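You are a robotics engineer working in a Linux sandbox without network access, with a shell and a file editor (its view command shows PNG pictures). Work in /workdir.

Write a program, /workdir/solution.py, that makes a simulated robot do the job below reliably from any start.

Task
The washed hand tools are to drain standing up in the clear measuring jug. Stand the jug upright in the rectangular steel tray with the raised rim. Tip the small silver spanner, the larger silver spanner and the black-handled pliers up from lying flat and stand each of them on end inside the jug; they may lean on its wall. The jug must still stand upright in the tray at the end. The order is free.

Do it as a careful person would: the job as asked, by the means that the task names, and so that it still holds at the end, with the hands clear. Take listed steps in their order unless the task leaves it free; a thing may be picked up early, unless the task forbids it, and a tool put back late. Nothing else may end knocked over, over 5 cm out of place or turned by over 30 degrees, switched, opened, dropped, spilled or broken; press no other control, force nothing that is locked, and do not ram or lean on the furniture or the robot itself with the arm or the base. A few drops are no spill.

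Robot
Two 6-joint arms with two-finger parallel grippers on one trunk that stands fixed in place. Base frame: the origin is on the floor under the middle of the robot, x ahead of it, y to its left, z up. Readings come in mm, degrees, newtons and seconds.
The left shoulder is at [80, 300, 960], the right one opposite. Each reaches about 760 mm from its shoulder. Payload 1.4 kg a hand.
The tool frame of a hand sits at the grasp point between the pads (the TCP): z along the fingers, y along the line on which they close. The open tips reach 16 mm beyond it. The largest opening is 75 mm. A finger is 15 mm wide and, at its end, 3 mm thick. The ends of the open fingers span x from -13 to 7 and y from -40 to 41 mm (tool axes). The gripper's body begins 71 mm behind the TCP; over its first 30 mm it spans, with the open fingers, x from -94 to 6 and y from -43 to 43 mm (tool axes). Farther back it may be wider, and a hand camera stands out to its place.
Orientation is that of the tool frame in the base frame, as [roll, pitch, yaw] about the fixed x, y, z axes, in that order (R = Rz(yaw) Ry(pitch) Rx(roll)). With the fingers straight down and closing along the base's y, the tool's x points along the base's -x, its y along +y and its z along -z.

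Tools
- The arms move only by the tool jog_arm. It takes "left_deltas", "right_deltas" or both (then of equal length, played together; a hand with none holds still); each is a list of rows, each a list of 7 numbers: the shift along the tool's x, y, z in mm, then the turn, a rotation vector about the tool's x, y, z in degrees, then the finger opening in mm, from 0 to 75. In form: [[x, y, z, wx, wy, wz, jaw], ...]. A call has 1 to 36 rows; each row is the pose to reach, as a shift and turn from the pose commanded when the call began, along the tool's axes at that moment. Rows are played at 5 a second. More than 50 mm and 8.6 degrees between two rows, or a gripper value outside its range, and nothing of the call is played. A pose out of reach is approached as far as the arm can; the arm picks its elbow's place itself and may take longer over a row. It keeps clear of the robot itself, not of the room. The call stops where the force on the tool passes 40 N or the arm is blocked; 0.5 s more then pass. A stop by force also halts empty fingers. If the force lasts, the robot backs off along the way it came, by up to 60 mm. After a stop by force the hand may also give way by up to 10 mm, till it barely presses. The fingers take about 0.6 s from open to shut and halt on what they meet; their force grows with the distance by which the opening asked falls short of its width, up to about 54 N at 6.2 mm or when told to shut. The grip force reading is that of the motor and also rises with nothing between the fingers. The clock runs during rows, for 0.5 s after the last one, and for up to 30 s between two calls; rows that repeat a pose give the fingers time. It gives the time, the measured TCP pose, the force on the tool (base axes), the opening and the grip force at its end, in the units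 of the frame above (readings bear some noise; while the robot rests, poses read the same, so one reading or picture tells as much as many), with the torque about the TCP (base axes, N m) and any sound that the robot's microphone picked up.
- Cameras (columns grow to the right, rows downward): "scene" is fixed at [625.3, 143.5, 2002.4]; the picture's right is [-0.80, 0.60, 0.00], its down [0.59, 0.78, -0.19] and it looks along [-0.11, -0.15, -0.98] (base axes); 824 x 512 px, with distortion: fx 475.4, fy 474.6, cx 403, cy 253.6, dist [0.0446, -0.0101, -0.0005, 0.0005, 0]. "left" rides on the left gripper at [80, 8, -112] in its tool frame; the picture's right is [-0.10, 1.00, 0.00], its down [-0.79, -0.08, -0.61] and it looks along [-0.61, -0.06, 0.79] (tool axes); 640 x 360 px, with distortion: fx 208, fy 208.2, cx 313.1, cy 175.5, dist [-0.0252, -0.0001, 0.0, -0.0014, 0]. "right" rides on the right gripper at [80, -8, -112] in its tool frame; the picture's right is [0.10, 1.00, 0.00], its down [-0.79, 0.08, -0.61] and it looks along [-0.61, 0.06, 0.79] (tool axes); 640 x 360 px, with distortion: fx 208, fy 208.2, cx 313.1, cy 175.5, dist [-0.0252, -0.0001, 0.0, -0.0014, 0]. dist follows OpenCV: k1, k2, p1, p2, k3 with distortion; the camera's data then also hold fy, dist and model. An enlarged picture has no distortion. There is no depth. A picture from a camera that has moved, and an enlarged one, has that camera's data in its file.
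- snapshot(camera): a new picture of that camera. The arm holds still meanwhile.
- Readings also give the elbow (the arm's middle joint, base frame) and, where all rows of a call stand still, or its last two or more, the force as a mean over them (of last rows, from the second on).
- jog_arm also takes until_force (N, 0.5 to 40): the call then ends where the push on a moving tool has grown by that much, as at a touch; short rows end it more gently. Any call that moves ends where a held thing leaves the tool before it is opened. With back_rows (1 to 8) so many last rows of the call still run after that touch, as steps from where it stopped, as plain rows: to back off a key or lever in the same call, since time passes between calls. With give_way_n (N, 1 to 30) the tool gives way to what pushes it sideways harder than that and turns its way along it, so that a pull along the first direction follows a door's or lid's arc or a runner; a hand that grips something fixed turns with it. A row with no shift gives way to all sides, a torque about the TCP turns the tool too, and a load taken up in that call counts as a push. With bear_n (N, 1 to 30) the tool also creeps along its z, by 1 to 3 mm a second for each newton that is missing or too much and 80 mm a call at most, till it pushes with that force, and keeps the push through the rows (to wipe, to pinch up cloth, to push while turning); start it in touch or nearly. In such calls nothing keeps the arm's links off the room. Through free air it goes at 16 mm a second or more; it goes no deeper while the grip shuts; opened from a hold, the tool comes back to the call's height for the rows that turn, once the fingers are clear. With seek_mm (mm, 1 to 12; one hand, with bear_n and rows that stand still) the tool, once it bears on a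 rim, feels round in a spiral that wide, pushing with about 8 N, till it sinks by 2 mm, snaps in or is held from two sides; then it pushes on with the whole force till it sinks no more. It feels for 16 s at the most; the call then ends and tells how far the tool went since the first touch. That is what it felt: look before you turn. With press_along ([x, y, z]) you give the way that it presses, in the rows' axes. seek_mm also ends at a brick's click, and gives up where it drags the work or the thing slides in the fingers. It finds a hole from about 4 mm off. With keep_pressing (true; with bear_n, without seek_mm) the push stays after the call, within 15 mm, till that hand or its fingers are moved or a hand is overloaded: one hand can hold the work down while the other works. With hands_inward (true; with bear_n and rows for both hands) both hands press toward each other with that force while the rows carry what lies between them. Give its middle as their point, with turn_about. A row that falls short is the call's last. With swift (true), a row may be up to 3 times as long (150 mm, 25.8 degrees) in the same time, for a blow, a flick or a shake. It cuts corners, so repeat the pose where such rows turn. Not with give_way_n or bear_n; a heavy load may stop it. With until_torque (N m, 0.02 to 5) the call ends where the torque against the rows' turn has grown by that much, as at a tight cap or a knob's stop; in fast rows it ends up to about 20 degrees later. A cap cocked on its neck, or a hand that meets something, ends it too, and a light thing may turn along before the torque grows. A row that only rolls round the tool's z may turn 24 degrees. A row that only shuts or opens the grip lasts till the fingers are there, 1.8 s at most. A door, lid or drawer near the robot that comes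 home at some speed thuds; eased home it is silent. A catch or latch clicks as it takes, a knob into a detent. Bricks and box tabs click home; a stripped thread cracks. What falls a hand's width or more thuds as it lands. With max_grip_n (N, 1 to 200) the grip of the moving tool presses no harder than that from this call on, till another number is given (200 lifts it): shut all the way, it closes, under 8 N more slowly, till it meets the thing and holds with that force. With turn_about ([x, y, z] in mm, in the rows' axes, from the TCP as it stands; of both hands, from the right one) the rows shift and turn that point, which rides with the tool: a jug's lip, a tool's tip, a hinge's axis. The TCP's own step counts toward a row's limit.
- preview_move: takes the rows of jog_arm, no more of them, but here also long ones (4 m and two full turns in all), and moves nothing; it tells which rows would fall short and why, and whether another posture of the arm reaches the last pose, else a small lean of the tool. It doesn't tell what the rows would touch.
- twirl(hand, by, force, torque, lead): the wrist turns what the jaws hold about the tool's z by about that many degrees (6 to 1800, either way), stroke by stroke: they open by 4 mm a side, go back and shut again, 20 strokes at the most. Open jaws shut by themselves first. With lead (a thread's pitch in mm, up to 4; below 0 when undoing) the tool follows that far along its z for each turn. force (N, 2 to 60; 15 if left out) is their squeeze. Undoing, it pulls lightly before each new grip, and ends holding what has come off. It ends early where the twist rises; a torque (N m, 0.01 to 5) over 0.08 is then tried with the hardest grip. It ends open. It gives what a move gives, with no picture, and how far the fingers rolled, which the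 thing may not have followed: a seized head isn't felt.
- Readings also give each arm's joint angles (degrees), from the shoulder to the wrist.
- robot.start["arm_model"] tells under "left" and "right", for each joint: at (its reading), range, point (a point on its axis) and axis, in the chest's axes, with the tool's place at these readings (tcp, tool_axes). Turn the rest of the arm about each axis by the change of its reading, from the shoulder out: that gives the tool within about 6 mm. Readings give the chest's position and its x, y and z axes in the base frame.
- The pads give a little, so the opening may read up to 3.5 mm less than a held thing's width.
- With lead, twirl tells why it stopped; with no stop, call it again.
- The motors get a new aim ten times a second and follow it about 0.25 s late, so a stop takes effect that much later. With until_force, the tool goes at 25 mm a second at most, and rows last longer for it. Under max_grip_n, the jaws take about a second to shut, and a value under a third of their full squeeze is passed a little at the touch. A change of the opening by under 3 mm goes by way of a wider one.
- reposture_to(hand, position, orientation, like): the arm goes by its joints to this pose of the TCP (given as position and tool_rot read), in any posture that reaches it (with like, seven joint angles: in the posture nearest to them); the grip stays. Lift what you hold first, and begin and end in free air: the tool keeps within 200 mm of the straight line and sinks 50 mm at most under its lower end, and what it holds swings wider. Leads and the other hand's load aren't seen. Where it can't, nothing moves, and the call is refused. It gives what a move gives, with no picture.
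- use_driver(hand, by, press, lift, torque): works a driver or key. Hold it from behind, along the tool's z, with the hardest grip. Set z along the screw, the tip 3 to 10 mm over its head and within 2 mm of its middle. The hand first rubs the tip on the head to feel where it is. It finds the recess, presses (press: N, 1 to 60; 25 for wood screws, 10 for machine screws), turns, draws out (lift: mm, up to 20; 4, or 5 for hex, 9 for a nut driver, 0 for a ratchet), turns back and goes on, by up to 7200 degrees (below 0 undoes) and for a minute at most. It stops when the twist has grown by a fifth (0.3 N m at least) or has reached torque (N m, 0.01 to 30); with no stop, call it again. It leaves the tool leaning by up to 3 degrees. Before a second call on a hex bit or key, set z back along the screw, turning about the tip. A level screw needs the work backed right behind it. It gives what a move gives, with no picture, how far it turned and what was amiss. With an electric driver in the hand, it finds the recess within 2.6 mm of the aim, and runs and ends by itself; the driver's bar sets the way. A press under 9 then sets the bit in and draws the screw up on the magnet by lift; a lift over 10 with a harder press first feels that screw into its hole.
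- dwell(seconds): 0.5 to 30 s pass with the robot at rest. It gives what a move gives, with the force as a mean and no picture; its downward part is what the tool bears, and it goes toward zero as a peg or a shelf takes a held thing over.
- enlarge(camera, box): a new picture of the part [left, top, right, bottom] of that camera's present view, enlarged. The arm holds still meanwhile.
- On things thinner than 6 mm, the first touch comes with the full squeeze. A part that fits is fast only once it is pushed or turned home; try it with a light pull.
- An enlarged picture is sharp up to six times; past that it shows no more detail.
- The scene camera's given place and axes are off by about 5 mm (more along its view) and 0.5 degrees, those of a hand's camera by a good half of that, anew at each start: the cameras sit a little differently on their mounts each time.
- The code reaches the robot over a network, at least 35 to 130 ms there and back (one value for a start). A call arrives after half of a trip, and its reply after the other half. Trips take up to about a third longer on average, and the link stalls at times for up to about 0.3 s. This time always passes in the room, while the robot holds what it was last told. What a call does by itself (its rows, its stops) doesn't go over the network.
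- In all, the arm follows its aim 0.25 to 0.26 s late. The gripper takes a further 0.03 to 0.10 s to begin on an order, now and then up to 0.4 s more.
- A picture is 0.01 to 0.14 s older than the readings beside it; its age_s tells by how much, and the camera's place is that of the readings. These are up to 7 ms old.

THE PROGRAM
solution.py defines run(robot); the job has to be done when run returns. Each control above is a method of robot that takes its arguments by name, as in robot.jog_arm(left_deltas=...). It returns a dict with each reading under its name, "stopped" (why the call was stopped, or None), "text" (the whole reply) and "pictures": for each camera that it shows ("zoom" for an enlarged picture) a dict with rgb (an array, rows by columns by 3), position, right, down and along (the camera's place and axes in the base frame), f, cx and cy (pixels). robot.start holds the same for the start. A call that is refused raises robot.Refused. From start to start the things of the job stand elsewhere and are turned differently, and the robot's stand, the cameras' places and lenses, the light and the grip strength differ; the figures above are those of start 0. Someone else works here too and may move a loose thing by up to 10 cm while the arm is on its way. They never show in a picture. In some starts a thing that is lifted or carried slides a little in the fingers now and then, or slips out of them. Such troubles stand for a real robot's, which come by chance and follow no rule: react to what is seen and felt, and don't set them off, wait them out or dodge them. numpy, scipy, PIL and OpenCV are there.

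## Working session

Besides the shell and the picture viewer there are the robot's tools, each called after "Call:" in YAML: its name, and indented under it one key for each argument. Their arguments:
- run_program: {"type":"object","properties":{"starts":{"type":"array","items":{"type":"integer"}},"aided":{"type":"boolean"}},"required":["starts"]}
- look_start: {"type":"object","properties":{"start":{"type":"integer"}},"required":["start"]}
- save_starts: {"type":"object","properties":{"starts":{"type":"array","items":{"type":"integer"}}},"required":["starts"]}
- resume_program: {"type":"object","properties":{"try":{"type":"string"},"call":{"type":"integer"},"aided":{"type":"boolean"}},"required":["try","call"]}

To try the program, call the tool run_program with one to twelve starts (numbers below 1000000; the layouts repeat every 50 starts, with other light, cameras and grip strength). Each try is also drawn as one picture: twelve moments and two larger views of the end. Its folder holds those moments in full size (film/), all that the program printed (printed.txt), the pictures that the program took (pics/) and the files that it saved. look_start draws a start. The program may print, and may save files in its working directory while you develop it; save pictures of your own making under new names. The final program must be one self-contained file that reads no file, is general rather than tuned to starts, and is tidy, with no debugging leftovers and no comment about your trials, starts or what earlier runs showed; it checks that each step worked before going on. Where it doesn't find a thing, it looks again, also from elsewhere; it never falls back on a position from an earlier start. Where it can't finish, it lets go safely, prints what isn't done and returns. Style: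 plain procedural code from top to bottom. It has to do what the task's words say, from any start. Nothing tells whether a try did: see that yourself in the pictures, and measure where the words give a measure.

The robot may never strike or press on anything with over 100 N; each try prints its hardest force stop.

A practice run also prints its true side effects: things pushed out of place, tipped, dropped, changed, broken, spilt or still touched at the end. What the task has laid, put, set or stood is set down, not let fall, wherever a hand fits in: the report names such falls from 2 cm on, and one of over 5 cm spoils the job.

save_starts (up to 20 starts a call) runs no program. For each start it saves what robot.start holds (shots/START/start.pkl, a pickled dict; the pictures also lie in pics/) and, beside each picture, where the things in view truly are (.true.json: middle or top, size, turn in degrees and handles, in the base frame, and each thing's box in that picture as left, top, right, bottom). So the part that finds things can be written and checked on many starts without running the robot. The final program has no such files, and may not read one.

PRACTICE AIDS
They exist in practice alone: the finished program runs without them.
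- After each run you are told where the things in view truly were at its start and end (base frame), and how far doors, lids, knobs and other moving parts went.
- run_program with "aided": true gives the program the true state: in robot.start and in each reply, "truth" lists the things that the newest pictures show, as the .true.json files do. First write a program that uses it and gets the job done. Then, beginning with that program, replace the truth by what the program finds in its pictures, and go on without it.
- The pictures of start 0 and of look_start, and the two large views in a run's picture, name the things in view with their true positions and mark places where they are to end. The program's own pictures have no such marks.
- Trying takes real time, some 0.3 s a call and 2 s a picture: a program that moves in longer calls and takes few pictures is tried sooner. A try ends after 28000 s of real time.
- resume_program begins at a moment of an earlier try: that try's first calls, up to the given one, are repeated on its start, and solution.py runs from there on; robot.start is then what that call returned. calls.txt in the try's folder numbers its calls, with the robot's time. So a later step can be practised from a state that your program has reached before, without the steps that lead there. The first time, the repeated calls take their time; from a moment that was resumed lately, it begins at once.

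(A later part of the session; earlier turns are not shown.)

```bash
cd /workdir; cat src/p3*.py src/p4*.py
```

```text
# ---------------------------------------------------------------- the arms

JOINT_LOW = np.array([-148.0, -88.0, 20.0, -88.0, 2.0, -118.0])
JOINT_HIGH = np.array([173.0, 118.0, 175.0, 88.0, 178.0, 118.0])
UPPER_ARM, FOREARM, WRIST, TCP = 264.0, np.array([-60.0, 0, 245.0]), 73.8, np.array([44.0, 0, 166.6])
PARKED = np.array([-70.0, -15.0, 95.0, 70.0, 90.0, 0.0])


def arm_base(hand):
    return np.array([60.0, 300.0 * SIDE[hand], 960.0])


def forward(hand, q):
    """The pose of the hand at these six joint angles."""
    s = SIDE[hand]
    heading = rot_z(-s * q[0])
    R = rot_y(q[1] + q[2] + q[3])
    wrist = [20, 0, 0] + UPPER_ARM * rot_y(q[1])[:, 2] + rot_y(q[1] + q[2]) @ FOREARM + WRIST * R[:, 2]
    R = heading @ R @ rot_x(-s * (q[4] - 90)) @ rot_z(-s * q[5])
    return arm_base(hand) + heading @ wrist + R @ TCP, R


def backward(hand, pose):
    """The joint angles for a pose of the hand, or None where the arm is too short."""
    s = SIDE[hand]
    wrist = pose[0] - pose[1] @ TCP - arm_base(hand)
    heading = azimuth(wrist)
    M = rot_z(-heading) @ pose[1]
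    pitch = np.arctan2(M[0, 2], M[2, 2]) % (2 * np.pi)
    out, up = np.hypot(wrist[0], wrist[1]) - 20 - WRIST * np.sin(pitch), wrist[2] - WRIST * np.cos(pitch)
    span, forearm = np.hypot(out, up), np.hypot(FOREARM[0], FOREARM[2])
    if not 100 < span < UPPER_ARM + forearm:
        return None
    shoulder = np.arctan2(out, up) - np.arccos((span ** 2 + UPPER_ARM ** 2 - forearm ** 2) / (2 * UPPER_ARM * span))
    elbow = (np.arccos((span ** 2 - UPPER_ARM ** 2 - forearm ** 2) / (2 * UPPER_ARM * forearm))
             + np.arctan2(-FOREARM[0], FOREARM[2]))
    rest = np.degrees([shoulder, elbow, pitch - shoulder - elbow, s * np.arcsin(M[1, 2]), -s * np.arctan2(M[1, 0], M[1, 1])])
    return np.r_[-s * heading, rest] + [0, 0, 0, 0, 90, 0]


def new_arm(hand):
    """An arm's state: its calibration, the pose last commanded, the opening and the last reply."""
    return {"hand": hand, "offsets": np.zeros(6), "shift": np.zeros(3), "aim": None, "jaw": 75.0, "reply": None}


def true_pose(arm, q):
    return shifted(forward(arm["hand"], q + arm["offsets"]), arm["shift"])


def joints_for(arm, pose):
    q = backward(arm["hand"], shifted(pose, -arm["shift"]))
    return None if q is None else q - arm["offsets"]


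def slack(arm, pose):
    """By how many degrees the tightest joint is short of its end at this pose."""
    q = joints_for(arm, pose)
    return -99.0 if q is None else float(np.minimum(q - JOINT_LOW, JOINT_HIGH - q).min())


def read_pose(arm):
    hand, reply = arm["hand"], arm["reply"]
    return np.array(reply[hand + "_position"]), Rotation.from_euler("xyz", reply[hand + "_tool_rot"], degrees=True).as_matrix()


def read_joints(arm):
    return np.delete(np.array(arm["reply"][arm["hand"] + "_joint angles"]), 2)


def hand_pose(arm):
    return true_pose(arm, read_joints(arm))


def finger_points(opening, side):
    sections = [(16, -5, 3), (4, -16, 5), (-8, -27, 8), (-20, -38, 11), (-32, -50, 15), (-48, -70, 20),
                (-60, -100, 25), (-70, -100, 25)]
    return np.array([[x, side * (opening / 2 + d), z] for z, back, thickness in sections
                     for x in np.linspace(6.5, back, int((6.5 - back) / 25) + 2) for d in (0, thickness)])


PALM = np.array([[x, y, z] for x in (7, -25, -60, -95) for y in (-43, -20, 0, 20, 43) for z in (-68, -90)], float)
MOTORS = np.vstack([arc(-44, 0, 31, z)[:-1:7] for z in (-115, -150, -195)])
CAMERA = np.array([[x, y, z] for x, z in ((107, -124), (88, -139), (93, -104), (74, -119), (45, -112), (15, -112))
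                   for y in (-20, 0, 20)], float)


def hand_points(opening):
    return np.vstack([finger_points(opening, 1), finger_points(opening, -1), PALM, MOTORS, CAMERA])


def hidden_by_hand(picture, pose, opening):
    """The mask of the pixels that the hand itself covers in a picture."""
    mask = np.zeros(picture["rgb"].shape[:2], np.uint8)
    for part in (finger_points(opening, 1), finger_points(opening, -1), np.vstack([PALM, MOTORS[:9]])):
        cv2.fillConvexPoly(mask, cv2.convexHull(project(picture, apply(pose, part)).astype(np.int32)), 1)
    return cv2.dilate(mask, np.ones((11, 11), np.uint8)) > 0


def moved_picture(picture, motion):
    """The same picture, its camera's pose changed by a rigid motion."""
    axes = {axis: motion[1] @ picture[axis] for axis in ("right", "down", "along")}
    return {**picture, **axes, "position": apply(motion, picture["position"])}


def hand_view(picture, hand, q, opening):
    """A hand camera's picture with the camera given in the tool frame and the hand masked out."""
    view = moved_picture(picture, inverse(forward(hand, q)))
    return {**view, "q": q, "edges": {}, "hidden": hidden_by_hand(view, (np.zeros(3), np.eye(3)), opening)}


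# ---------------------------------------------------------------- calibration of a hand

def straight_lines(view):
    """The picture's straight edges, as normals of their planes of sight (tool axes) and lengths."""
    grey = (255 * (view["rgb"].mean(2) / 255) ** 0.55).astype(np.uint8)
    ends = cv2.createLineSegmentDetector(cv2.LSD_REFINE_STD, 0.8, 0.6, 1.2).detect(grey)[0].reshape(-1, 2, 2)
    lengths = np.linalg.norm(ends[:, 0] - ends[:, 1], axis=1)
    middles = np.clip(ends.mean(1), 0, np.array(grey.shape[::-1]) - 1).astype(int)
    keep = (lengths > 16) & ~view["hidden"][middles[:, 1], middles[:, 0]]
    lens = np.array([[view["f"], 0, view["cx"]], [0, view["fy"], view["cy"]], [0, 0, 1]])
    flat = cv2.undistortPoints(ends[keep].reshape(-1, 1, 2).astype(float), lens, np.array(view["dist"], float))
    rays = flat.reshape(-1, 2, 2) @ np.array([view["right"], view["down"]]) + view["along"]
    return unit(np.cross(rays[:, 0], rays[:, 1])), lengths[keep]


def calibrate_turn(arm, views, tray_yaw):
    """Joint offsets with which the straight edges run along the room's and the tray's axes."""
    directions = np.hstack([np.eye(3), rot_z(tray_yaw)[:, :2]])
    lines = [straight_lines(view) for view in views]
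    lengths = np.concatenate([line[1] for line in lines])
    spread = np.array([[0.8, 0, 0, 0], [0, 0.3, 0, 0], [0, 0.3, 0, 0], [0, 2.4, 0, 0], [0, 0, 2.5, 0], [0, 0, 0, 4.0]])

    def score(x, tolerance):
        normals = np.vstack([line[0] @ forward(arm["hand"], view["q"] + spread @ x)[1].T
                             for view, line in zip(views, lines)])
        miss = np.abs(normals @ directions).min(1) / (0.004 * tolerance + 0.25 / lengths)
        return np.average(np.exp(-0.5 * miss ** 2), weights=np.minimum(lengths, 100))

    x, fit = best_fit(score, np.ones(4), (5, 2.5, 1), draws=600)
    return spread @ x, fit


def calibrate(arm, views, things):
    """Sets the arm's joint offsets and shift so that its views agree with the scene; gives the fit."""
    offsets, turn_fit = calibrate_turn(arm, views, things["tray"]["place"][2])
    parts = [(shape_of(name, thing["flipped"]), on_bench(thing["place"])) for name, thing in things.items()]
    points = np.vstack([apply(pose, shape[0]) for shape, pose in parts])
    tangents = np.vstack([shape[1] @ pose[1].T for shape, pose in parts])
    weights = np.concatenate([shape[2] / shape[2].sum() * (3 if name == "tray" else 1)
                              for name, (shape, _) in zip(things, parts)])
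    shapes = []
    for view in views:
        near = np.linalg.norm(points - forward(arm["hand"], view["q"])[0], axis=1) < 350
        shapes.append((points[near], tangents[near], weights[near]))

    def varied(x):
        return {**arm, "shift": x[:3], "offsets": offsets + [x[3], x[4], x[5], x[6] - x[4] - x[5], x[7], x[8]]}

    def score(x, spread):
        trial = varied(np.r_[x, np.zeros(9 - len(x))])
        return np.mean([match(view, shape, inverse(true_pose(trial, view["q"])), spread)
                        for view, shape in zip(views, shapes)])

    shift, _ = best_fit(score, (10, 10, 5), (5, 2.5), draws=250)
    x, fit = best_fit(lambda x, spread: score(x + np.r_[shift, np.zeros(6)], spread),
                      (5, 5, 3, 0.25, 0.6, 0.6, 0.25, 0.25, 0.25), (2.5, 1))
    arm.update(varied(x + np.r_[shift, np.zeros(6)]))
    return turn_fit, fit


# ---------------------------------------------------------------- room to move

def box_distance(points, low, high):
    beyond = np.maximum(np.array(low) - points, points - np.array(high))
    return np.linalg.norm(np.maximum(beyond, 0), axis=1) + np.minimum(beyond.max(1), 0)


def jug_distance(points, place):
    """Distances from the jug's wall, handle and spout."""
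    p = apply(inverse(on_bench(place)), points) - TRAY_FLOOR * UP
    radius = np.interp(p[:, 2], [0, JUG_HEIGHT], [JUG_BASE, JUG_RIM])
    wall = np.hypot(np.hypot(p[:, 0], p[:, 1]) - radius, np.maximum(p[:, 2] - JUG_HEIGHT, 0))
    handle, spout = box_distance(p, (60, -11, 28), (101, 11, 138)), box_distance(p, (-72, -14, 125), (-60, 14, 145))
    return np.minimum.reduce([wall, handle, spout])


def tray_distance(points, place):
    """Distances from the tray's rim."""
    p = apply(inverse(on_bench(place)), points)
    aside = box_distance(p[:, :2], 2 - TRAY_HALF, TRAY_HALF - 2)
    return np.hypot(aside, np.maximum(p[:, 2] - TRAY_HEIGHT, 0)) - 3


def tool_points(name, thing):
    return shape_of(name, thing["flipped"])[0][::3]


def clearance(world, points, names):
    """The least distance between these points and the named things."""
    least = 999.0
    for name in names:
        thing = world["things"].get(name)
        if thing is None:
            continue
        if name in TOOLS:
            local = apply(inverse(thing.get("standing") or on_bench(thing["place"])), points)
            distances = cKDTree(tool_points(name, thing)).query(local, distance_upper_bound=80)[0] - 3
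        else:
            distances = (jug_distance if name == "jug" else tray_distance)(points, thing["place"])
        least = min(least, distances.min())
    return least


def all_but(*names):
    return [name for name in OUTLINES if name not in names]


def open_space(world, points, floor, names):
    """The least distance from the things, from a level and from the back and the ends of the bench."""
    back = box_distance(points, (world["edge"] + 420, -2000, 0), (2000, 2000, BENCH + 300))
    ends = box_distance(np.abs(points), (world["edge"], 720, 0), (2000, 2000, BENCH + 100))
    return min(clearance(world, points, names), points[:, 2].min() - floor, back.min(), ends.min())


# ---------------------------------------------------------------- moving an arm

def eased(start, path):
    """The same path with shorter steps at its ends, so that the soft joints swing less."""
    speeds = np.minimum(1, np.minimum(np.arange(1, len(path) + 5), np.arange(len(path) + 4, 0, -1)) / 5)
    along = np.cumsum(speeds) / speeds.sum() * len(path)
    return np.stack([np.interp(along, np.arange(len(path) + 1), joint) for joint in np.vstack([start, path]).T], 1)


def play(robot, arm, path, opening=None):
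    """Moves the arm through these joint angles; False where it was stopped on the way."""
    hand = arm["hand"]
    arm["jaw"] = arm["jaw"] if opening is None else float(opening)
    while len(path):
        back = inverse(forward(hand, arm["aim"]))
        turned = [np.linalg.norm(turn_vector(back[1] @ forward(hand, q)[1])) > 130 for q in path[:32]]
        count = (turned + [True]).index(True)
        part, path = eased(arm["aim"], path[:count]) if count > 1 else path[:1], path[count:]
        steps = [chain(back, forward(hand, q)) for q in part]
        rows = [[*map(float, p), *map(float, turn_vector(R)), arm["jaw"]] for p, R in steps]
        arm["reply"], arm["aim"] = robot.jog_arm(**{hand + "_deltas": rows}), part[-1]
        if arm["reply"]["stopped"]:
            arm["aim"] = read_joints(arm)
            return False
    return True


def joint_steps(hand, start, goal, step=35):
    """Joint angles from the start to the goal, so close that the hand makes short, even steps."""
    poses = [forward(hand, q) for q in np.linspace(start, goal, 9)]
    need = max(max(np.linalg.norm(a[0] - b[0]) / step, np.linalg.norm(turn_vector(a[1].T @ b[1])) / 6)
               for a, b in zip(poses, poses[1:]))
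    return list(np.linspace(start, goal, int(8 * need) + 2)[1:])


def steps_through(arm, waypoints, step=35):
    waypoints = [arm["aim"], *waypoints]
    legs = [(a, b) for a, b in zip(waypoints, waypoints[1:]) if np.abs(a - b).max() > 0.01]
    return [q for a, b in legs for q in joint_steps(arm["hand"], a, b, step)] or [waypoints[-1]]


def within_reach(arm, pose, most=60):
    """The pose itself or, where the arm needs it, the pose with the fingers leaning outward."""
    axis = unit(np.cross(pose[0] - arm_base(arm["hand"]), UP))
    for lean in range(most):
        leaning = pose[0], turn(axis * lean) @ pose[1]
        if slack(arm, leaning) > 0.5:
            return leaning
    return None


def aimed_pose(arm):
    return true_pose(arm, arm["aim"])


def poses_between(start, goal, count):
    twist = turn_vector(goal[1] @ start[1].T)
    return [(start[0] + t * (goal[0] - start[0]), turn(t * twist) @ start[1]) for t in np.arange(1, count + 1) / count]


def follow(robot, arm, poses, step=20, opening=None):
    """Moves the hand through these poses; False where one is out of reach or the move was stopped."""
    poses = [within_reach(arm, pose) for pose in poses]
    if any(pose is None for pose in poses):
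        return False
    return play(robot, arm, steps_through(arm, [joints_for(arm, pose) for pose in poses], step), opening)


def move(robot, arm, pose, step=20, opening=None):
    """Moves the hand to a pose along a straight line."""
    start = aimed_pose(arm)
    count = int(np.linalg.norm(pose[0] - start[0]) / step) + 1
    return follow(robot, arm, poses_between(start, pose, count), step + 1, opening)


def move_by(robot, arm, shift, step=20):
    return move(robot, arm, shifted(aimed_pose(arm), shift), step)


def grip_width(arm):
    return arm["reply"][arm["hand"] + "_grip_width"]


def set_jaws(robot, arm, opening):
    play(robot, arm, [arm["aim"]], opening)


def lag(arm):
    """Where the hand is, counted from where it was told to be."""
    return hand_pose(arm)[0] - aimed_pose(arm)[0]


def lower_to_touch(robot, arm, lowest, press=8.0):
    """Goes down in short steps till the hand stays so far above its command; False where it felt nothing."""
    heights = [hand_pose(arm)[0][2]]
    while heights[-1] > lowest and len(heights) < 30:
        if not move_by(robot, arm, -4 * UP):
            return False
        heights.append(hand_pose(arm)[0][2])
        if len(heights) > 2 and heights[-3] - heights[-1] < 3 and lag(arm)[2] > press:
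            return True
    return False


def route(world, arm, goal, floor, load):
    """Waypoints to the goal on which the hand and its load stay clear, raised no more than needed."""
    points = np.vstack([hand_points(arm["jaw"]), *([load[1]] if load else [])])
    names = all_but(load[0]) if load else all_but()
    ends = [true_pose(arm, q) for q in (arm["aim"], goal)]
    end_room = [open_space(world, apply(pose, points), floor, names) for pose in ends]

    def shortfall(q):
        pose = true_pose(arm, q)
        need = min(30, *(room - 6 + 0.25 * np.linalg.norm(pose[0] - end[0]) for room, end in zip(end_room, ends)))
        return need - open_space(world, apply(pose, points), floor, names)

    raises = (0, 6, 12, 22, 35, 50)
    best = np.inf, None
    for first, last in sorted(((a, b) for a in raises for b in raises), key=sum):
        waypoints = [np.maximum(q - [0, up, 0, 0, 0, 0], JOINT_LOW + 1) for q, up in ((arm["aim"], first), (goal, last))]
        worst = max(shortfall(q) for q in steps_through(arm, waypoints + [goal]))
        best = min(best, (worst, waypoints + [goal]), key=lambda b: b[0])
        if worst <= 0:
            break
    return best[1]


def travel(robot, world, arm, pose, floor=BENCH, load=None, opening=None):
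    """Takes the hand to a pose round the things; a load is (name, its points in the tool frame)."""
    pose = within_reach(arm, pose)
    if pose is None:
        return False
    waypoints = route(world, arm, joints_for(arm, pose), floor, load)
    return play(robot, arm, steps_through(arm, waypoints, 25 if load else 40), opening)


def settle_parked(robot, arm):
    """Sets the arm's command to the parked pose outright, which clears any error left by a stop."""
    position, R = forward(arm["hand"], PARKED)
    angles = Rotation.from_matrix(R).as_euler("xyz", degrees=True)
    arm["reply"] = robot.reposture_to(hand=arm["hand"], position=position.tolist(), orientation=angles.tolist())
    arm["aim"] = PARKED


def park(robot, world, arm):
    """Takes the empty hand up and out of the scene camera's view of the bench."""
    if arm["aim"] is not PARKED:
        travel(robot, world, arm, true_pose(arm, PARKED), floor=BENCH + JUG_HEIGHT)
        settle_parked(robot, arm)


def first_parking(robot, arms):
    rows = [[10 * i, 0, -30 * i, 0, 0, 0, 75] for i in range(1, 5)]
    for hand, arm in arms.items():
        if robot.start[hand + "_position"][2] < BENCH + 100:
            robot.jog_arm(**{hand + "_deltas": rows})
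        settle_parked(robot, arm)
```

```bash
cd /workdir; cat src/p5*.py src/p6*.py
```

```text
# ---------------------------------------------------------------- looking at the bench

LEAST_FIT = {"tray": 0.6, "jug": 0.4, "large spanner": 0.52, "small spanner": 0.52, "pliers": 0.5}


def zoom(robot, world, point, width):
    """An enlarged scene picture round a point, about so many mm wide."""
    scene = world["scene"]
    size = np.array(scene["rgb"].shape[1::-1], float)
    half = size / 2 * min(1, width * scene["f"] / ((point - scene["position"]) @ scene["along"]) / size[0])
    middle = np.clip(project(scene, point), half, size - half)
    return robot.enlarge(camera="scene", box=[int(v) for v in (*(middle - half), *(middle + half))])["pictures"]["zoom"]


def zoom_on(robot, world, name, place):
    height = JUG_HEIGHT / 2 if name == "jug" else 0
    return zoom(robot, world, on_bench(place)[0] + height * UP, {"tray": 480, "jug": 400}.get(name, 330))


def hand_picture(robot, arm):
    """A new picture of the hand's camera, with the camera given in the tool frame."""
    hand = arm["hand"]
    picture = robot.snapshot(camera=hand)["pictures"][hand]
    return hand_view(picture, hand, read_joints(arm), grip_width(arm))


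def hand_camera(robot, arm):
    return moved_picture(hand_picture(robot, arm), hand_pose(arm))


def viewpoint(world, arm, target, roll):
    """A pose above the height of the jug from which the hand's camera looks at the target."""
    heading = azimuth(target - arm_base(arm["hand"]))
    for distance in (190, 230, 270, 320, 380):
        for pitch in range(165, 110, -5):
            R = rot_z(heading - 0.2 * roll) @ rot_y(pitch) @ rot_z(roll)
            pose = target - R @ [25, 0, distance], R
            if slack(arm, pose) > 4 and open_space(world, apply(pose, hand_points(75)), BENCH + JUG_HEIGHT, TOOLS) > 25:
                return pose
    return None


def views_of(robot, world, arm, targets):
    """Hand camera pictures of these (point, roll) pairs."""
    views = []
    for target, roll in targets:
        pose = viewpoint(world, arm, target, roll)
        if pose is not None and travel(robot, world, arm, pose, floor=BENCH + JUG_HEIGHT, opening=75):
            views.append(hand_picture(robot, arm))
    park(robot, world, arm)
    return views


def overlaps(world, name, place, flipped):
    """Whether a tool at this place would only be another view of a thing that is already known."""
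    if name not in TOOLS:
        return False
    points = apply(on_bench(place), shape_of(name, flipped)[0][::8])
    others = [other for other in TOOLS if other != name and "standing" not in world["things"].get(other, {})]
    return np.mean([clearance(world, point[None], others) < 3 for point in points]) > 0.5


def best_find(world, name, pictures, closer_look, fields):
    """The thing where the pictures suggest it and a closer look bears it out, or None."""
    faces = (False, True) if name in TOOLS else (False,)
    guesses = [(score, place, flipped) for flipped in faces for score, place in search(pictures, name, flipped, 4, fields)]
    guesses = sorted((g for g in guesses if not overlaps(world, name, *g[1:])), key=lambda g: -g[0])
    best = None
    for score, place, flipped in guesses[:5]:
        if score > 0.5 * LEAST_FIT[name] and (best is None or score > best["fit"] - 0.2):
            fit, place = refine(closer_look(place), name, place, flipped)
            if fit > (best["fit"] if best else LEAST_FIT[name]):
                best = {"place": place, "flipped": flipped, "fit": fit}
    return best


def find_edge(world, tiles):
    """The bench's front edge: the last long line across the view in front of all the things."""
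    front = min(apply(on_bench(thing["place"]), OUTLINES[name][0][OUTLINES[name][0][:, 2] < 20])[:, 0].min()
                for name, thing in world["things"].items())
    field = plan_field(tiles, BENCH).real
    middle = len(field) // 2
    lines = -np.median(field[middle - 200:middle + 200].reshape(8, 50, -1).mean(1), axis=0)
    xs = AREA[0, 0] + CELL * np.arange(len(lines))
    lines[xs > front + 12] = 0
    peaks = (lines > max(0.2, 0.5 * lines.max())) & (lines >= np.roll(lines, 1)) & (lines >= np.roll(lines, -1))
    return float(xs[peaks].max()) if peaks.any() else front


def survey(robot, world):
    """Brings the places of the things up to date from the scene camera; drops those not seen."""
    things, tiles, fields, lost = world["things"], [], {}, []
    for name in LEAST_FIT:
        thing = things.get(name)
        if thing and "standing" in thing:
            continue
        if thing:
            picture = zoom_on(robot, world, name, thing["place"])
            fit, place = refine(picture, name, thing["place"], thing["flipped"], (5, 5, 4), 300)
            if fit > max(LEAST_FIT[name], thing["fit"] - 0.1 if name in TOOLS else 0):
                thing["place"] = place
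                continue
            del things[name]
        lost.append(name)
    for name in lost:
        tiles = tiles or [zoom(robot, world, np.array([560, y, BENCH]), 820) for y in (-400, -130, 130, 400)]
        found = best_find(world, name, tiles, lambda place: zoom_on(robot, world, name, place), fields)
        if found:
            things[name] = found
    if world["edge"] is None and things:
        world["edge"] = find_edge(world, tiles)


def calibrate_hand(robot, world, arm):
    """Calibrates a hand on the tray and the tools, with other views again where the fit is poor."""
    side = SIDE[arm["hand"]]
    for rolls in ((-80, 0, 80), (-50, 30, 100), (-100, -25, 55)):
        before = {name: thing["place"] for name, thing in world["things"].items() if name != "jug"}
        targets = [(on_bench(before["tray"])[0], roll) for roll in rolls]
        spanners = [on_bench(before[name])[0] for name in TOOLS[:2] if name in before]
        targets += [(point, roll) for point, roll in zip(spanners, (95, -95)) if point[1] * side > 0]
        views = views_of(robot, world, arm, targets)
        survey(robot, world)
        still = {name: thing for name, thing in world["things"].items()
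                 if name in before and np.linalg.norm(thing["place"][:2] - before[name][:2]) < 4}
        if "tray" not in world["things"]:
            return False
        if "tray" in still and len(views) >= 2 and calibrate(arm, views, still)[1] > 0.3:
            return True
    return False


def seen_past_hand(robot, world, arm, name, place):
    """The fit and the place of the jug or the tray in a scene picture that the hand partly covers."""
    picture = zoom_on(robot, world, name, place)
    picture["hidden"] = hidden_by_hand(picture, hand_pose(arm), arm["jaw"])
    return refine(picture, name, place)


# ---------------------------------------------------------------- the jug

JUG_LIFT, PINCH_OPENING = 40.0, 50.0


def grasp_turn(heading, tilt, roll):
    """Fingers down, tool x toward the heading; then tilted toward the heading and rolled about it."""
    return rot_z(heading) @ rot_x(roll) @ rot_y(-tilt) @ rot_x(180)


def jug_in_tray(world):
    jug, tray = (on_bench(world["things"][name]["place"]) for name in ("jug", "tray"))
    return bool((np.abs(apply(inverse(tray), jug[0])[:2]) < TRAY_HALF - JUG_BASE - 8).all())


def reach_to_spare(arm, pose):
    """The slack of the joints from a little under this pose to a little over it."""
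    return min(slack(arm, shifted(pose, height * UP)) for height in (-15, 20))


def pinch_pose(angle, way, tilt):
    """The hand in the jug's frame: a finger on each side of the wall, the tips 21 mm under the rim."""
    taper = np.degrees(np.arctan2(JUG_RIM - JUG_BASE, JUG_HEIGHT))
    R = grasp_turn(90 * way, -tilt, way * taper)
    ahead = (21 * np.tan(np.radians(tilt)) - 11.5 * np.cos(np.radians(tilt))) / 2
    corner = np.array([JUG_RIM - 3, -way * ahead, JUG_HEIGHT - 21])
    return chain((np.zeros(3), rot_z(angle)), (corner - R @ [6.5, 0, 16], R))


def pinches(world, arm):
    """The ways to pinch the jug's wall, as (merit, pinch); steep fingers are the better ones."""
    jug = on_bench(world["things"]["jug"]["place"])
    found = []
    for angle in (*range(40, 131, 10), *range(-40, -131, -10)):
        for way in (1, -1):
            for tilt in (34, 44, 54, 61, 67, 72):
                pinch = pinch_pose(angle, way, tilt)
                pose = chain(jug, pinch)
                spare = min(10, reach_to_spare(arm, pose))
                if spare > 2:
                    spare = min(spare, clearance(world, apply(pose, PALM), all_but()) - 5,
                                clearance(world, apply(pose, CAMERA), all_but()) - 14,
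                                clearance(world, apply(pose, hand_points(PINCH_OPENING)), TOOLS))
                if spare > 2:
                    found.append((spare - 0.25 * max(tilt - 44, 0) - 0.1 * max(abs(abs(angle) - 85) - 25, 0), pinch))
    return found


def settings(world, arm, pinch, yaw):
    """The places in the tray for the jug held so, as (merit, place): central, the handle out of the way."""
    tray = on_bench(world["things"]["tray"]["place"])
    away = azimuth(tray[0] - arm_base("left"))
    toward_arm = tray[1].T @ unit(arm_base(arm["hand"]) - tray[0])
    found = []
    for shift in (0, 20, 40):
        middle = apply(tray, np.clip(shift * toward_arm, [-35, -12, 0], [35, 12, 0]))
        for twist in range(-130, 131, 10):
            place = np.r_[middle[:2], yaw + twist]
            spare = reach_to_spare(arm, chain(on_bench(place), pinch))
            if spare > 2:
                handle = max(abs(wrap(place[2] - away)) - 70, 0)
                found.append((min(spare, 10) - 0.06 * handle - 0.02 * abs(twist) - 0.12 * shift, place))
    return found


def carry_poses(start, goal, pinch):
    lifted = [shifted(on_bench(place), JUG_LIFT * UP) for place in (start, goal)]
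    count = int(max(np.linalg.norm((goal - start)[:2]) / 18, abs(goal[2] - start[2]) / 5)) + 1
    return [chain(pose, pinch) for pose in poses_between(*lifted, count)]


def plan_jug(world, arm):
    """The best pinch and place in the tray, or None."""
    start = world["things"]["jug"]["place"]
    plans = [(merit + more, pinch, goal) for merit, pinch in pinches(world, arm)
             for more, goal in settings(world, arm, pinch, start[2])]
    for _, pinch, goal in sorted(plans, key=lambda plan: -plan[0]):
        if all(within_reach(arm, pose, 7) for pose in carry_poses(start, goal, pinch)):
            return pinch, goal
    return None


def move_jug(robot, world, arm):
    """Carries the jug by its wall into the tray; gives what went wrong, or None."""
    jug, tray = world["things"]["jug"], world["things"]["tray"]
    plan = plan_jug(world, arm)
    if plan is None:
        return "the jug is out of reach"
    pinch, goal = plan
    grasp = chain(on_bench(jug["place"]), pinch)
    if not travel(robot, world, arm, shifted(grasp, 65 * UP), floor=BENCH + JUG_HEIGHT, opening=PINCH_OPENING):
        return "the hand did not get to the jug"
    fit, place = seen_past_hand(robot, world, arm, "jug", jug["place"])
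    if fit < 0.25:
        return "the jug is no longer where it was seen"
    if not move(robot, arm, grasp, 12):
        return "the hand met something at the jug"
    set_jaws(robot, arm, 0)
    grasped = hand_pose(arm)[0][2]
    move_by(robot, arm, JUG_LIFT * UP, 10)
    sag = grasped + JUG_LIFT - hand_pose(arm)[0][2]
    move_by(robot, arm, sag * UP, 10)
    lead = aimed_pose(arm)[0][2] - grasp[0][2] - JUG_LIFT
    if follow(robot, arm, [shifted(pose, lead * UP) for pose in carry_poses(jug["place"], goal, pinch)]):
        seen_past_hand(robot, world, arm, "tray", tray["place"])
        move_by(robot, arm, (grasped + 14 - hand_pose(arm)[0][2]) * UP, 6)
        lower_to_touch(robot, arm, grasped - 15, press=5)
    jug["place"] = goal
    set_jaws(robot, arm, 30)
    move_by(robot, arm, 65 * UP, 12)
    return None
```

```bash
cd /workdir; cat src/p7*.py src/p8*.py src/p9*.py; cat dev_solution.py devwrap.py lg.py
```

```text
# ---------------------------------------------------------------- planning for the tools

ENDS = {"small spanner": [(-70.5, 0), (71, 0)], "large spanner": [(-87, 0), (87, 0)], "pliers": [(-90, 12), (87, 0)]}
# Places to grip a tool: x, y, the direction toward the end that is to go down, and a merit.
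END_GRIPS = {"small spanner": [(-45, 0, 0, 0), (41, 0, 180, 0), (-61, 0, 0, -3), (60, 0, 180, -4)],
             "large spanner": [(-55, 0, 0, 0), (49, 0, 180, 0)],
             "pliers": [(-62, 38.2, -4, 0), (-62, -18, -4, 0)]}
MIDDLE_GRIPS = {"small spanner": [(-25, 0, 0, -1), (0, 0, 0, 0), (25, 0, 0, -1)],
                "large spanner": [(-35, 0, 0, -1), (0, 0, 0, 0), (35, 0, 0, -1)],
                "pliers": [(-40, 32.8, -20, 0), (-40, -17.7, 4, 0)]}
GRIP_SECTION = {"small spanner": (11, 4), "large spanner": (15, 5), "pliers": (10, 13)}
SECTOR = {"small spanner": 60, "large spanner": -60, "pliers": 10}
OPENING, HOVER = 38.0, 45.0


def fingertips(opening):
    return np.array([[x, side * (opening / 2 + d), 16] for x in (-5, 6.5) for side in (1, -1) for d in (0, 3)])


def make_grip(name, flipped, site, tilt, roll):
    """The hand's pose in the tool's frame, the lower fingertip on the bench, and the tool's foot and top."""
    mirror = -1 if flipped else 1
    width, height = GRIP_SECTION[name]
    R = grasp_turn(mirror * site[2], tilt, roll)
    position = np.array([site[0], mirror * site[1], height / 2]) - R @ [0, 0, 14]
    slide = unit(UP - R[:, 1] * R[2, 1])
    position -= slide * apply((position, R), fingertips(width))[:, 2].min() / slide[2]
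    top, foot = (np.array([x, mirror * y, height / 2]) for x, y in ENDS[name][::1 if abs(site[2]) < 90 else -1])
    merit = site[3] - 0.1 * abs(tilt - 22) - 0.2 * abs(roll)
    return {"pose": (position, R), "foot": foot, "top": top, "tilt": tilt, "roll": roll, "merit": merit}


def grip_choices(name, flipped, to_stand):
    """All grips on a tool: near an end to stand it up, or anywhere to lay it down elsewhere."""
    rolls = (0, 12, -12, 22, -22, 30, -30, 36, -36, 42, -42) if name == "pliers" else (0,)
    if to_stand:
        sites, tilts = END_GRIPS[name], (0, 8, 16, 24) if name == "pliers" else (12, 18, 24, 30)
    else:
        sites = [(x, y, toward + back, merit) for x, y, toward, merit in MIDDLE_GRIPS[name] for back in (0, 180)]
        tilts = (-38, -30, -20, -10, 0, 10, 20)
    grips = [make_grip(name, flipped, site, tilt, roll) for site in sites for tilt in tilts for roll in rolls]
    return [grip for grip in grips if apply(grip["pose"], np.vstack([PALM, CAMERA]))[:, 2].min() > 14]


def room_at_bench(world, arm, name, pose, opening):
    """What the joints and the hand have to spare with the fingertips on the bench; not above 0 if they don't fit."""
    spare = min(8, *(slack(arm, shifted(pose, height * UP)) - 1 for height in (-18, 10)))
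    if spare <= 0:
        return spare
    points = apply(pose, hand_points(opening))
    return min(spare, clearance(world, points, all_but(name)) - 3, clearance(world, points, ["jug"]) - 15,
               apply(pose, fingertips(opening))[:, 0].min() - world["edge"] + 2)


def ranked_grips(world, arm, name, place, choices):
    """The grips that the hand can take on a tool at this place, as (merit, grip), best first."""
    found = []
    for grip in choices:
        spare = room_at_bench(world, arm, name, chain(on_bench(place), grip["pose"]), OPENING)
        if spare > 0:
            found.append((spare + grip["merit"], grip))
    return sorted(found, key=lambda item: -item[0])


def standing_pose(world, grip, heading, lean, ahead, height):
    """The pose of a tool over the jug's floor, its foot so far ahead of the middle, leaning forward."""
    up = unit(grip["top"] - grip["foot"])
    R = rot_z(heading) @ rot_y(lean) @ np.array([-UP, np.cross(up, -UP), up])
    foot = on_bench(world["things"]["jug"]["place"])[0] + rot_z(heading) @ [ahead, 0, TRAY_FLOOR + JUG_FLOOR + height]
    return foot - R @ grip["foot"], R


def way_in(world, arm, name, grip, heading, lean, ahead):
    """The tool's poses from above the jug down to its floor, as upright as the arm allows; or None."""
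    points, hand = tool_points(name, world["things"][name]), apply(grip["pose"], hand_points(20))
    poses = []
    for height in range(0, 181, 20):
        while True:
            pose = standing_pose(world, grip, heading, lean, ahead * (1 - height / 180), height)
            room = clearance(world, apply(pose, points), ["jug"])
            if slack(arm, chain(pose, grip["pose"])) > 1.5 and (room > min(height / 4, 18) or lean <= 0):
                break
            lean -= 3
            if lean < -40:
                return None
        if min(room, clearance(world, apply(pose, hand), ["jug"])) < min(3 + height / 6, 14):
            return None
        poses.append(pose)
    return poses[::-1]


def plan_standing(world, arm, name, grip):
    """The tool's poses on its way in and the pose in which it will lean on a free part of the wall; or None."""
    points, hand = tool_points(name, world["things"][name]), apply(grip["pose"], hand_points(32))
    fingers = len(hand) - len(PALM) - len(MOTORS) - len(CAMERA)
    others = [other for other in TOOLS if other != name]
    outward = azimuth(on_bench(world["things"]["jug"]["place"])[0] - arm_base(arm["hand"]))
    options = []
    for aside in range(-75, 76, 15):
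        for ahead in (18, 8, -4, -16):
            poses = {lean: standing_pose(world, grip, outward + aside, lean, ahead, 0) for lean in range(8, 36, 2)}
            resting = next((lean for lean in poses if clearance(world, apply(poses[lean], points), ["jug"]) < 6), 34)
            for lean in range(8, resting, 2):
                spare = min(8, reach_to_spare(arm, chain(poses[lean], grip["pose"])) - 2)
                if spare <= 0:
                    continue
                tool, held = apply(poses[lean], points), apply(poses[lean], hand)
                spare = min(spare, clearance(world, held[:fingers], ["jug"]) - 4,
                            clearance(world, held[fingers:], ["jug", "tray"]) - 10)
                if spare > 0:
                    apart = min(15, clearance(world, np.vstack([tool, held, apply(poses[resting], points)]), others))
                    merit = spare + 0.6 * apart - 0.05 * abs(aside - SECTOR[name]) - 0.2 * resting - 0.5 * (resting - lean)
                    options.append((merit, outward + aside, lean, ahead, poses[resting]))
    for _, heading, lean, ahead, at_rest in sorted(options, key=lambda option: -option[0])[:25]:
        way = way_in(world, arm, name, grip, heading, lean, ahead)
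        if way:
            return way, at_rest
    return None


def best_end_grip(world, arm, name, place, choices):
    """The best of these grips for taking the tool from this place to the jug, as (merit, grip)."""
    for merit, grip in ranked_grips(world, arm, name, place, choices):
        if "fits jug" not in grip:
            grip["fits jug"] = plan_standing(world, arm, name, grip) is not None
        if grip["fits jug"]:
            return merit, grip
    return -np.inf, None


def plan_pick(world, arm, name):
    thing = world["things"][name]
    return best_end_grip(world, arm, name, thing["place"], grip_choices(name, thing["flipped"], True))[1]


def lies_free(world, name, place, margin):
    points = apply(on_bench(place), tool_points(name, world["things"][name]))
    return points[:, 0].min() > world["edge"] + 8 and clearance(world, points, all_but(name)) > margin


def plan_relay(world, arm, name):
    """A grip, and a place nearby to lay the tool so that it can then be gripped for the jug; or None."""
    thing = world["things"][name]
    grips = ranked_grips(world, arm, name, thing["place"], grip_choices(name, thing["flipped"], False))
    choices = [grip for grip in grip_choices(name, thing["flipped"], True) if abs(grip["roll"]) < 15]
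    places = [np.array([x, y, yaw]) for x in world["edge"] + np.arange(40, 200, 25)
              for y in SIDE[arm["hand"]] * np.arange(130, 480, 55) for yaw in range(0, 360, 15)]
    places.sort(key=lambda p: np.linalg.norm(p[:2] - thing["place"][:2]) + abs(wrap(p[2] - thing["place"][2])))
    for least, margin in ((4.5, 20), (1, 12), (-4, 8)):
        for place in places if grips else []:
            if lies_free(world, name, place, margin) and best_end_grip(world, arm, name, place, choices)[0] > least:
                for _, grip in grips[:12]:
                    if room_at_bench(world, arm, name, chain(on_bench(place), grip["pose"]), OPENING) > 2:
                        return grip, place
    return None


def rake_poses(world, name, frame):
    """Hand poses with the open fingertips just behind a tool, in a frame whose x is the way to draw it."""
    thing = world["things"][name]
    points = apply(inverse(frame), apply(on_bench(thing["place"]), tool_points(name, thing)))
    for gap in (14, 9):
        for opening, aside in ((75, 0), (55, 0), (55, 14), (55, -14)):
            behind = points[np.abs(points[:, 1] - aside) < opening / 2 + 12, 0].min()
            for tilt in (20, 28, 35, 41, 46):
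                R = grasp_turn(0, -tilt, 0)
                corner = np.array([behind - 4 * np.tan(np.radians(tilt)) - gap, aside, 0])
                yield (corner - R @ [6.5, 0, 16], R), opening, gap


def plan_rake(world, arm, name):
    """A stroke that draws a far tool nearer: first pose, shift, opening and the tool's new place; or None."""
    thing = world["things"][name]
    place = thing["place"]
    pull = place[2] + 90 * np.sign(wrap(azimuth(arm_base(arm["hand"]) - on_bench(place)[0]) - place[2]))
    frame = on_bench(np.r_[place[:2], pull])
    choices = grip_choices(name, thing["flipped"], True)
    for pose, opening, gap in rake_poses(world, name, frame):
        start, strokes = chain(frame, pose), []
        for distance in range(10, 200, 10) if room_at_bench(world, arm, name, start, opening) > 2 else []:
            end, shift = np.r_[apply(frame, [distance, 0, 0])[:2], place[2]], (distance + gap) * frame[1][:, 0]
            if not lies_free(world, name, end, 8) or room_at_bench(world, arm, name, shifted(start, shift), opening) <= 0:
                break
            merit = max(best_end_grip(world, arm, name, end, choices)[0] - 0.01 * distance, 0.02 * distance - 20)
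            strokes.append((merit, (start, shift, opening, end)))
        if len(strokes) > 2:
            return max(strokes[2:], key=lambda stroke: stroke[0])[1]
    return None


# ---------------------------------------------------------------- handling the tools

def holding(arm):
    return grip_width(arm) > 4


def hover_over(robot, world, arm, name, pose, opening):
    """Hovers over a pose at a tool and looks; gives the pose as the hand's camera corrects it, or None."""
    thing = world["things"][name]
    if not travel(robot, world, arm, shifted(pose, HOVER * UP), opening=opening):
        return None
    fit, place = refine(hand_camera(robot, arm), name, thing["place"], thing["flipped"], (4, 4, 1.5), 200)
    if fit < 0.2:
        return None
    return chain(on_bench(place), chain(inverse(on_bench(thing["place"])), pose))


def touch_bench(robot, arm, pose):
    """Brings the fingertips down onto the bench at this pose and presses lightly."""
    above = pose[0][2] - apply(pose, fingertips(arm["jaw"]))[:, 2].min() + BENCH + 10 - pose[0][2]
    if not move(robot, arm, shifted(pose, above * UP), 8):
        return False
    move_by(robot, arm, -lag(arm) * [1, 1, 0])
    return lower_to_touch(robot, arm, pose[0][2] - 16, press=11)


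def pick_up(robot, world, arm, name, grip):
    """Takes a tool off the bench; gives what went wrong, or None."""
    pose = hover_over(robot, world, arm, name, chain(on_bench(world["things"][name]["place"]), grip["pose"]), OPENING)
    if pose is None:
        return f"the {name} is no longer where it was seen"
    if touch_bench(robot, arm, pose):
        for opening in (28, 20, 0) if grip["roll"] else (0,):
            set_jaws(robot, arm, opening)
    if arm["jaw"] == 0 and holding(arm):
        move(robot, arm, shifted(pose, 40 * UP), 8)
    if arm["jaw"] == 0 and holding(arm):
        return None
    move(robot, arm, shifted(pose, HOVER * UP), 10, OPENING)
    return f"the fingers missed the {name}"


def load_of(world, name, grip):
    return name, apply(inverse(grip["pose"]), tool_points(name, world["things"][name]))


def lay_down(robot, world, arm, name, grip, place):
    pose = chain(on_bench(place), grip["pose"])
    travel(robot, world, arm, shifted(pose, 35 * UP), load=load_of(world, name, grip))
    if holding(arm):
        world["things"][name]["place"] = place
        touch_bench(robot, arm, pose)
    set_jaws(robot, arm, 30)
    move(robot, arm, shifted(pose, HOVER * UP), 10)


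def rake(robot, world, arm, name, start, shift, opening, end):
    """Draws a tool toward the robot; gives what went wrong, or None."""
    start = hover_over(robot, world, arm, name, start, opening)
    if start is None:
        return f"the {name} is no longer where it was seen"
    if touch_bench(robot, arm, start):
        move_by(robot, arm, shift, 8)
        world["things"][name]["place"] = end
    move_by(robot, arm, HOVER * UP - 15 * unit(shift), 10)
    return None


def stand_in_jug(robot, world, arm, name, grip):
    """Stands the held tool in the jug and lets go; gives what went wrong, or None."""
    poses, at_rest = plan_standing(world, arm, name, grip)
    path = [chain(pose, grip["pose"]) for pose in poses]
    travel(robot, world, arm, path[0], load=load_of(world, name, grip))
    if not holding(arm):
        return f"the {name} slipped out of the fingers"
    seen_past_hand(robot, world, arm, "jug", world["things"]["jug"]["place"])
    follow(robot, arm, path[1:-1], 10)
    move(robot, arm, shifted(path[-1], 12 * UP - lag(arm) * [1, 1, 0]), 6)
    lower_to_touch(robot, arm, path[-1][0][2] - 16, press=6)
    world["things"][name]["standing"] = at_rest
    set_jaws(robot, arm, grip_width(arm) + 14)
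    move_by(robot, arm, -28 * path[-1][1][:, 2], 6)
    move_by(robot, arm, 70 * UP, 12)
    return None


def next_tool_move(robot, world, arm, waiting):
    """Stands a tool in the jug or, where it lies badly for that, moves it to a better place first."""
    for name in waiting:
        grip = plan_pick(world, arm, name)
        if grip:
            return pick_up(robot, world, arm, name, grip) or stand_in_jug(robot, world, arm, name, grip)
        relay = plan_relay(world, arm, name)
        if relay:
            return pick_up(robot, world, arm, name, relay[0]) or lay_down(robot, world, arm, name, *relay)
        stroke = plan_rake(world, arm, name)
        if stroke:
            return rake(robot, world, arm, name, *stroke)
    return "no tool is within reach"


def run(robot):
    world = {"scene": robot.start["pictures"]["scene"], "things": {}, "edge": None}
    arms = {hand: new_arm(hand) for hand in SIDE}
    first_parking(robot, arms)
    survey(robot, world)
    calibrate_hand(robot, world, arms["right"])
    calibrate_hand(robot, world, arms["left"])
    for _ in range(10):
        waiting = [name for name in TOOLS if name in world["things"] and "standing" not in world["things"][name]]
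        if not jug_in_tray(world):
            arm = arms["right"]
            trouble = move_jug(robot, world, arm)
        elif waiting:
            arm = arms["left"]
            trouble = next_tool_move(robot, world, arm, waiting)
        else:
            break
        if trouble:
            print(trouble)
        park(robot, world, arm)
        survey(robot, world)
import sys
sys.path.insert(0,'/workdir')
import devwrap, main
devwrap.trace('refine','find_edge','calibrate','calibrate_hand','plan_jug','move_jug','lower_to_touch','survey','plan_pick','plan_relay','plan_rake','pick_up','lay_down','rake','stand_in_jug','touch_bench','seen_in_hand')
def run(robot):
    main.run(devwrap.wrap(robot))
"""dev logging around main's functions"""
import sys,time,pickle,builtins,functools
sys.path.insert(0,'/workdir')
import numpy as np, main
np.set_printoptions(precision=1,suppress=True,linewidth=220)
def log(*a):
    with open('log.txt','a') as f: builtins.print(*a,file=f)
def short(x,d=0):
    if isinstance(x,(float,np.floating)): return f'{x:.2f}'
    if isinstance(x,np.ndarray): return str(x).replace('  ',' ') if x.size<=7 else '.'
    if isinstance(x,dict):
        if 'rgb' in x: return 'pic'
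        if 'things' in x: return ''
        if 'hand' in x: return x['hand']
        if 'tilt' in x: return f"grip(a{x['tilt']} b{x['roll']} {x['pose'][0]})"
        return '{'+','.join(f'{k}:{short(v)}' for k,v in x.items())+'}'
    if isinstance(x,(tuple,list)): return '('+','.join(short(v) for v in x[:6])+')' if len(x)<7 else '..'
    if isinstance(x,(str,int,bool,np.bool_,np.integer)) or x is None: return str(x)
    return ''
def trace(*names):
    for n in names:
        if not hasattr(main,n): continue
        def w(*a,_f=getattr(main,n),_n=n,**k):
            t=time.process_time(); r=_f(*a,**k)
            log(f'{_n}({" ".join(filter(None,map(short,a)))[:150]}) -> {short(r)[:260]} [{time.process_time()-t:.1f}s]'); return r
        setattr(main,n,w)
def truth(r):
    o={}
    for x in r.get('truth',[]):
        n={'measuring jug':'jug','circlip pliers':'pliers','drying tray':'tray'}.get(x['name'])
        if x['name']=='spanner': n='small' if max(x['size'])<160 else 'large'
        if n and 'centre' in x: o[n]=x
    return o
def tshort(r): return ' '.join(f"{k}{[int(v) for v in x['centre']]}y{x['yaw']:.0f}t{x['tilt']}z{int(x['foot_top_z'][0])}".replace(' ','') for k,x in truth(r).items())
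class Robot:
    def __init__(s,r,keep=False): s.r=r; s.start=r.start; s.Refused=r.Refused; s.n=0; s.arms={}; s.pics=[]; s.keep=keep
    def __getattr__(s,name):
        f=getattr(s.r,name)
        def w(**k):
            r=f(**k); s.n+=1; s.last=r
            if name=='jog_arm':
                h='left' if 'left_deltas' in k else 'right'; rows=k[h+'_deltas']; e=''
                a=s.arms.get(h)
                if a and a['aim'] is not None:
                    row=np.array(rows[-1]); p,R=main.chain(main.forward(h,a['aim']),(row[:3],main.turn(row[3:6])))
                    pm,Rm=main.read_pose({'hand':h,'reply':r}); e=f"err {pm-p} {main.turn_vector(Rm@R.T)} at {main.hand_pose({**a,'reply':r})[0]}".replace('  ',' ')
                log(f"  #{s.n} t{r['clock']} {h[0]} n{len(rows)} {e} F{r[h+'_force']} w{r[h+'_grip_width']}/{rows[-1][6]:.0f} g{r[h+'_gripper_force']}",r['stopped'] or '',*[(kk,v) for kk,v in r.items() if 'reach' in kk or 'sound' in kk or 'hear' in kk])
            elif name in('snapshot','enlarge'):
                log(f'  #{s.n} {name} {k.get("camera")}',tshort(r))
            else: log(f'  #{s.n} {name}',r['stopped'] or '')
            return r
        return w
def wrap(robot):
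    R=Robot(robot); f=main.new_arm
    def na(h): R.arms[h]=f(h); return R.arms[h]
    main.new_arm=na
    return R
import sys,re
# lg.py run from_pattern_index to : compact log view
L=open(f'runs/{sys.argv[1]}/log.txt').read().split('\n'); a,b=int(sys.argv[2]),int(sys.argv[3]); n=0; only=sys.argv[4].split(',') if len(sys.argv)>4 else []
for i,l in enumerate(L):
    m=re.match(r'  #(\d+)',l)
    if m: n=int(m.group(1))
    if not a<=n<=b: continue
    if 'enlarge' in l or 'snapshot' in l:
        keep=[w for w in l.split()[3:] if any(w.startswith(o) for o in only)]
        if 'snapshot' in l or (keep and 'enlarge' not in L[i-2]): print(f'#{n}',l.split()[2],*keep)
        continue
    if l.startswith('refine') and 'snapshot' not in L[i-1] and ' r n' not in L[i-2] and ' l n' not in L[i-2]: continue
    if 'reposture' in l or l.startswith('survey'): continue
    l=re.sub(r' F\[.*?\]','',l); l=re.sub(r'\[0\.\ds\]','',l); l=re.sub(r'\[ +','[',l); l=re.sub(' +',' ',l)
    print(l[:170])
```

```bash
cd /workdir; ls runs; cat dev.py; cat t_tools.py; nproc; free -g
```

```text
002_start1
003_start7
004_start7
005_start7
006_start0
006_start2
006_start9
007_start4
008_start16
009_start11
009_start54
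009_start66
010_start0
010_start8
010_start9
011_start9
012_start10
012_start16
import pickle,cv2,numpy as np,sys
sys.path.insert(0,'/workdir')
from kin import *
np.set_printoptions(precision=1,suppress=True,linewidth=200)
def plane_view(pic,o,ex,ey,xr,yr,s,grid=10,gain=1.0):
    xs=np.arange(xr[0],xr[1],1/s); ys=np.arange(yr[1],yr[0],-1/s)
    P=np.asarray(o,float)+xs[None,:,None]*np.asarray(ex)+ys[:,None,None]*np.asarray(ey)
    uv=project(pic,P).astype(np.float32)
    im=cv2.remap(pic['rgb'],uv[...,0],uv[...,1],cv2.INTER_CUBIC)
    im=np.clip(im*float(gain),0,255).astype(np.uint8)[...,::-1].copy()
    if grid:
        ov=im.copy()
        for x in range(int(np.ceil(xr[0]/grid))*grid,int(xr[1]),grid):
            u=int((x-xr[0])*s); cv2.line(ov,(u,0),(u,im.shape[0]),(0,255,255) if x==0 else (255,128,0),1)
        for y in range(int(np.ceil(yr[0]/grid))*grid,int(yr[1]),grid):
            v=int((yr[1]-y)*s); cv2.line(ov,(0,v),(im.shape[1],v),(0,255,255) if y==0 else (255,128,0),1)
        im=cv2.addWeighted(im,.65,ov,.35,0)
        for x in range(int(np.ceil(xr[0]/grid/2))*grid*2,int(xr[1]),grid*2): cv2.putText(im,str(x),(int((x-xr[0])*s)+2,12),0,.4,(0,255,0),1)
        for y in range(int(np.ceil(yr[0]/grid/2))*grid*2,int(yr[1]),grid*2): cv2.putText(im,str(y),(2,int((yr[1]-y)*s)-2),0,.4,(0,255,0),1)
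    return im
def top(pic,c,yaw,xr,yr,s,**k):
    R=Rz(yaw); return plane_view(pic,c,R[:,0],R[:,1],xr,yr,s,**k)
def tile(ims,n):
    h=max(i.shape[0] for i in ims); w=max(i.shape[1] for i in ims)
    ims=[np.pad(i,((0,h-i.shape[0]),(0,w-i.shape[1]),(0,0))) for i in ims]
    while len(ims)%n: ims.append(np.zeros_like(ims[0]))
    return np.vstack([np.hstack(ims[i:i+n]) for i in range(0,len(ims),n)])
import json
def load(f):
    j=json.load(open(f[:-4]+'.json')); p={k:(np.array(v) if isinstance(v,list) else v) for k,v in j.items()}
    p['rgb']=cv2.imread(f)[...,::-1].copy(); return p
from t_jug import *
for s in map(int,sys.argv[1:]):
    w=layout(s); a=new_arm('left'); w['things']['jug']['place']=plan_jug(w,new_arm('right'))[1]; o=[]
    for n in TOOLS:
        t=time.time(); d=n[:2]+':'
        for it in range(4):
            g=plan_pick(w,a,n)
            if g:
                P,rest=plan_standing(w,a,n,g); up=[p[1]@unit(g['top']-g['foot']) for p in (P[0],P[-1])]; w['things'][n]['standing']=rest
                j=on_bench(w['things']['jug']['place'])[0]; out=azimuth(j-arm_base('left'))
                ah=np.hypot(*(apply(P[-1],g['foot'])-j)[:2]); lean0=np.degrees(np.arccos(up[0][2]))*np.sign(up[0][:2]@up[1][:2])
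                d+=f"a{g['tilt']}b{g['roll']} az{wrap(azimuth(up[1])-out):.0f} lean{lean0:.0f}>{np.degrees(np.arccos(up[1][2])):.0f}>{np.degrees(np.arccos((rest[1]@unit(g['top']-g['foot']))[2])):.0f} f{ah:.0f} x{g['pose'][0][0]:.0f}"; break
            r=plan_relay(w,a,n)
            if r: d+=f"RELAY(a{r[0]['tilt']}b{r[0]['roll']} {np.linalg.norm(r[1][:2]-w['things'][n]['place'][:2]):.0f},{wrap(r[1][2]-w['things'][n]['place'][2]):.0f}) "; w['things'][n]['place']=r[1]; continue
            r=plan_rake(w,a,n)
            if r: d+=f"RAKE({np.linalg.norm(r[3][:2]-w['things'][n]['place'][:2]):.0f}) "; w['things'][n]['place']=r[3]; continue
            d+='FAIL'; break
        o.append(d+f' {time.time()-t:.0f}s')
    print(s,' | '.join(o),flush=True)
2
               total        used        free      shared  buff/cache   available
Mem:               3           0           3           0           0           3
Swap:              0           0           0
```

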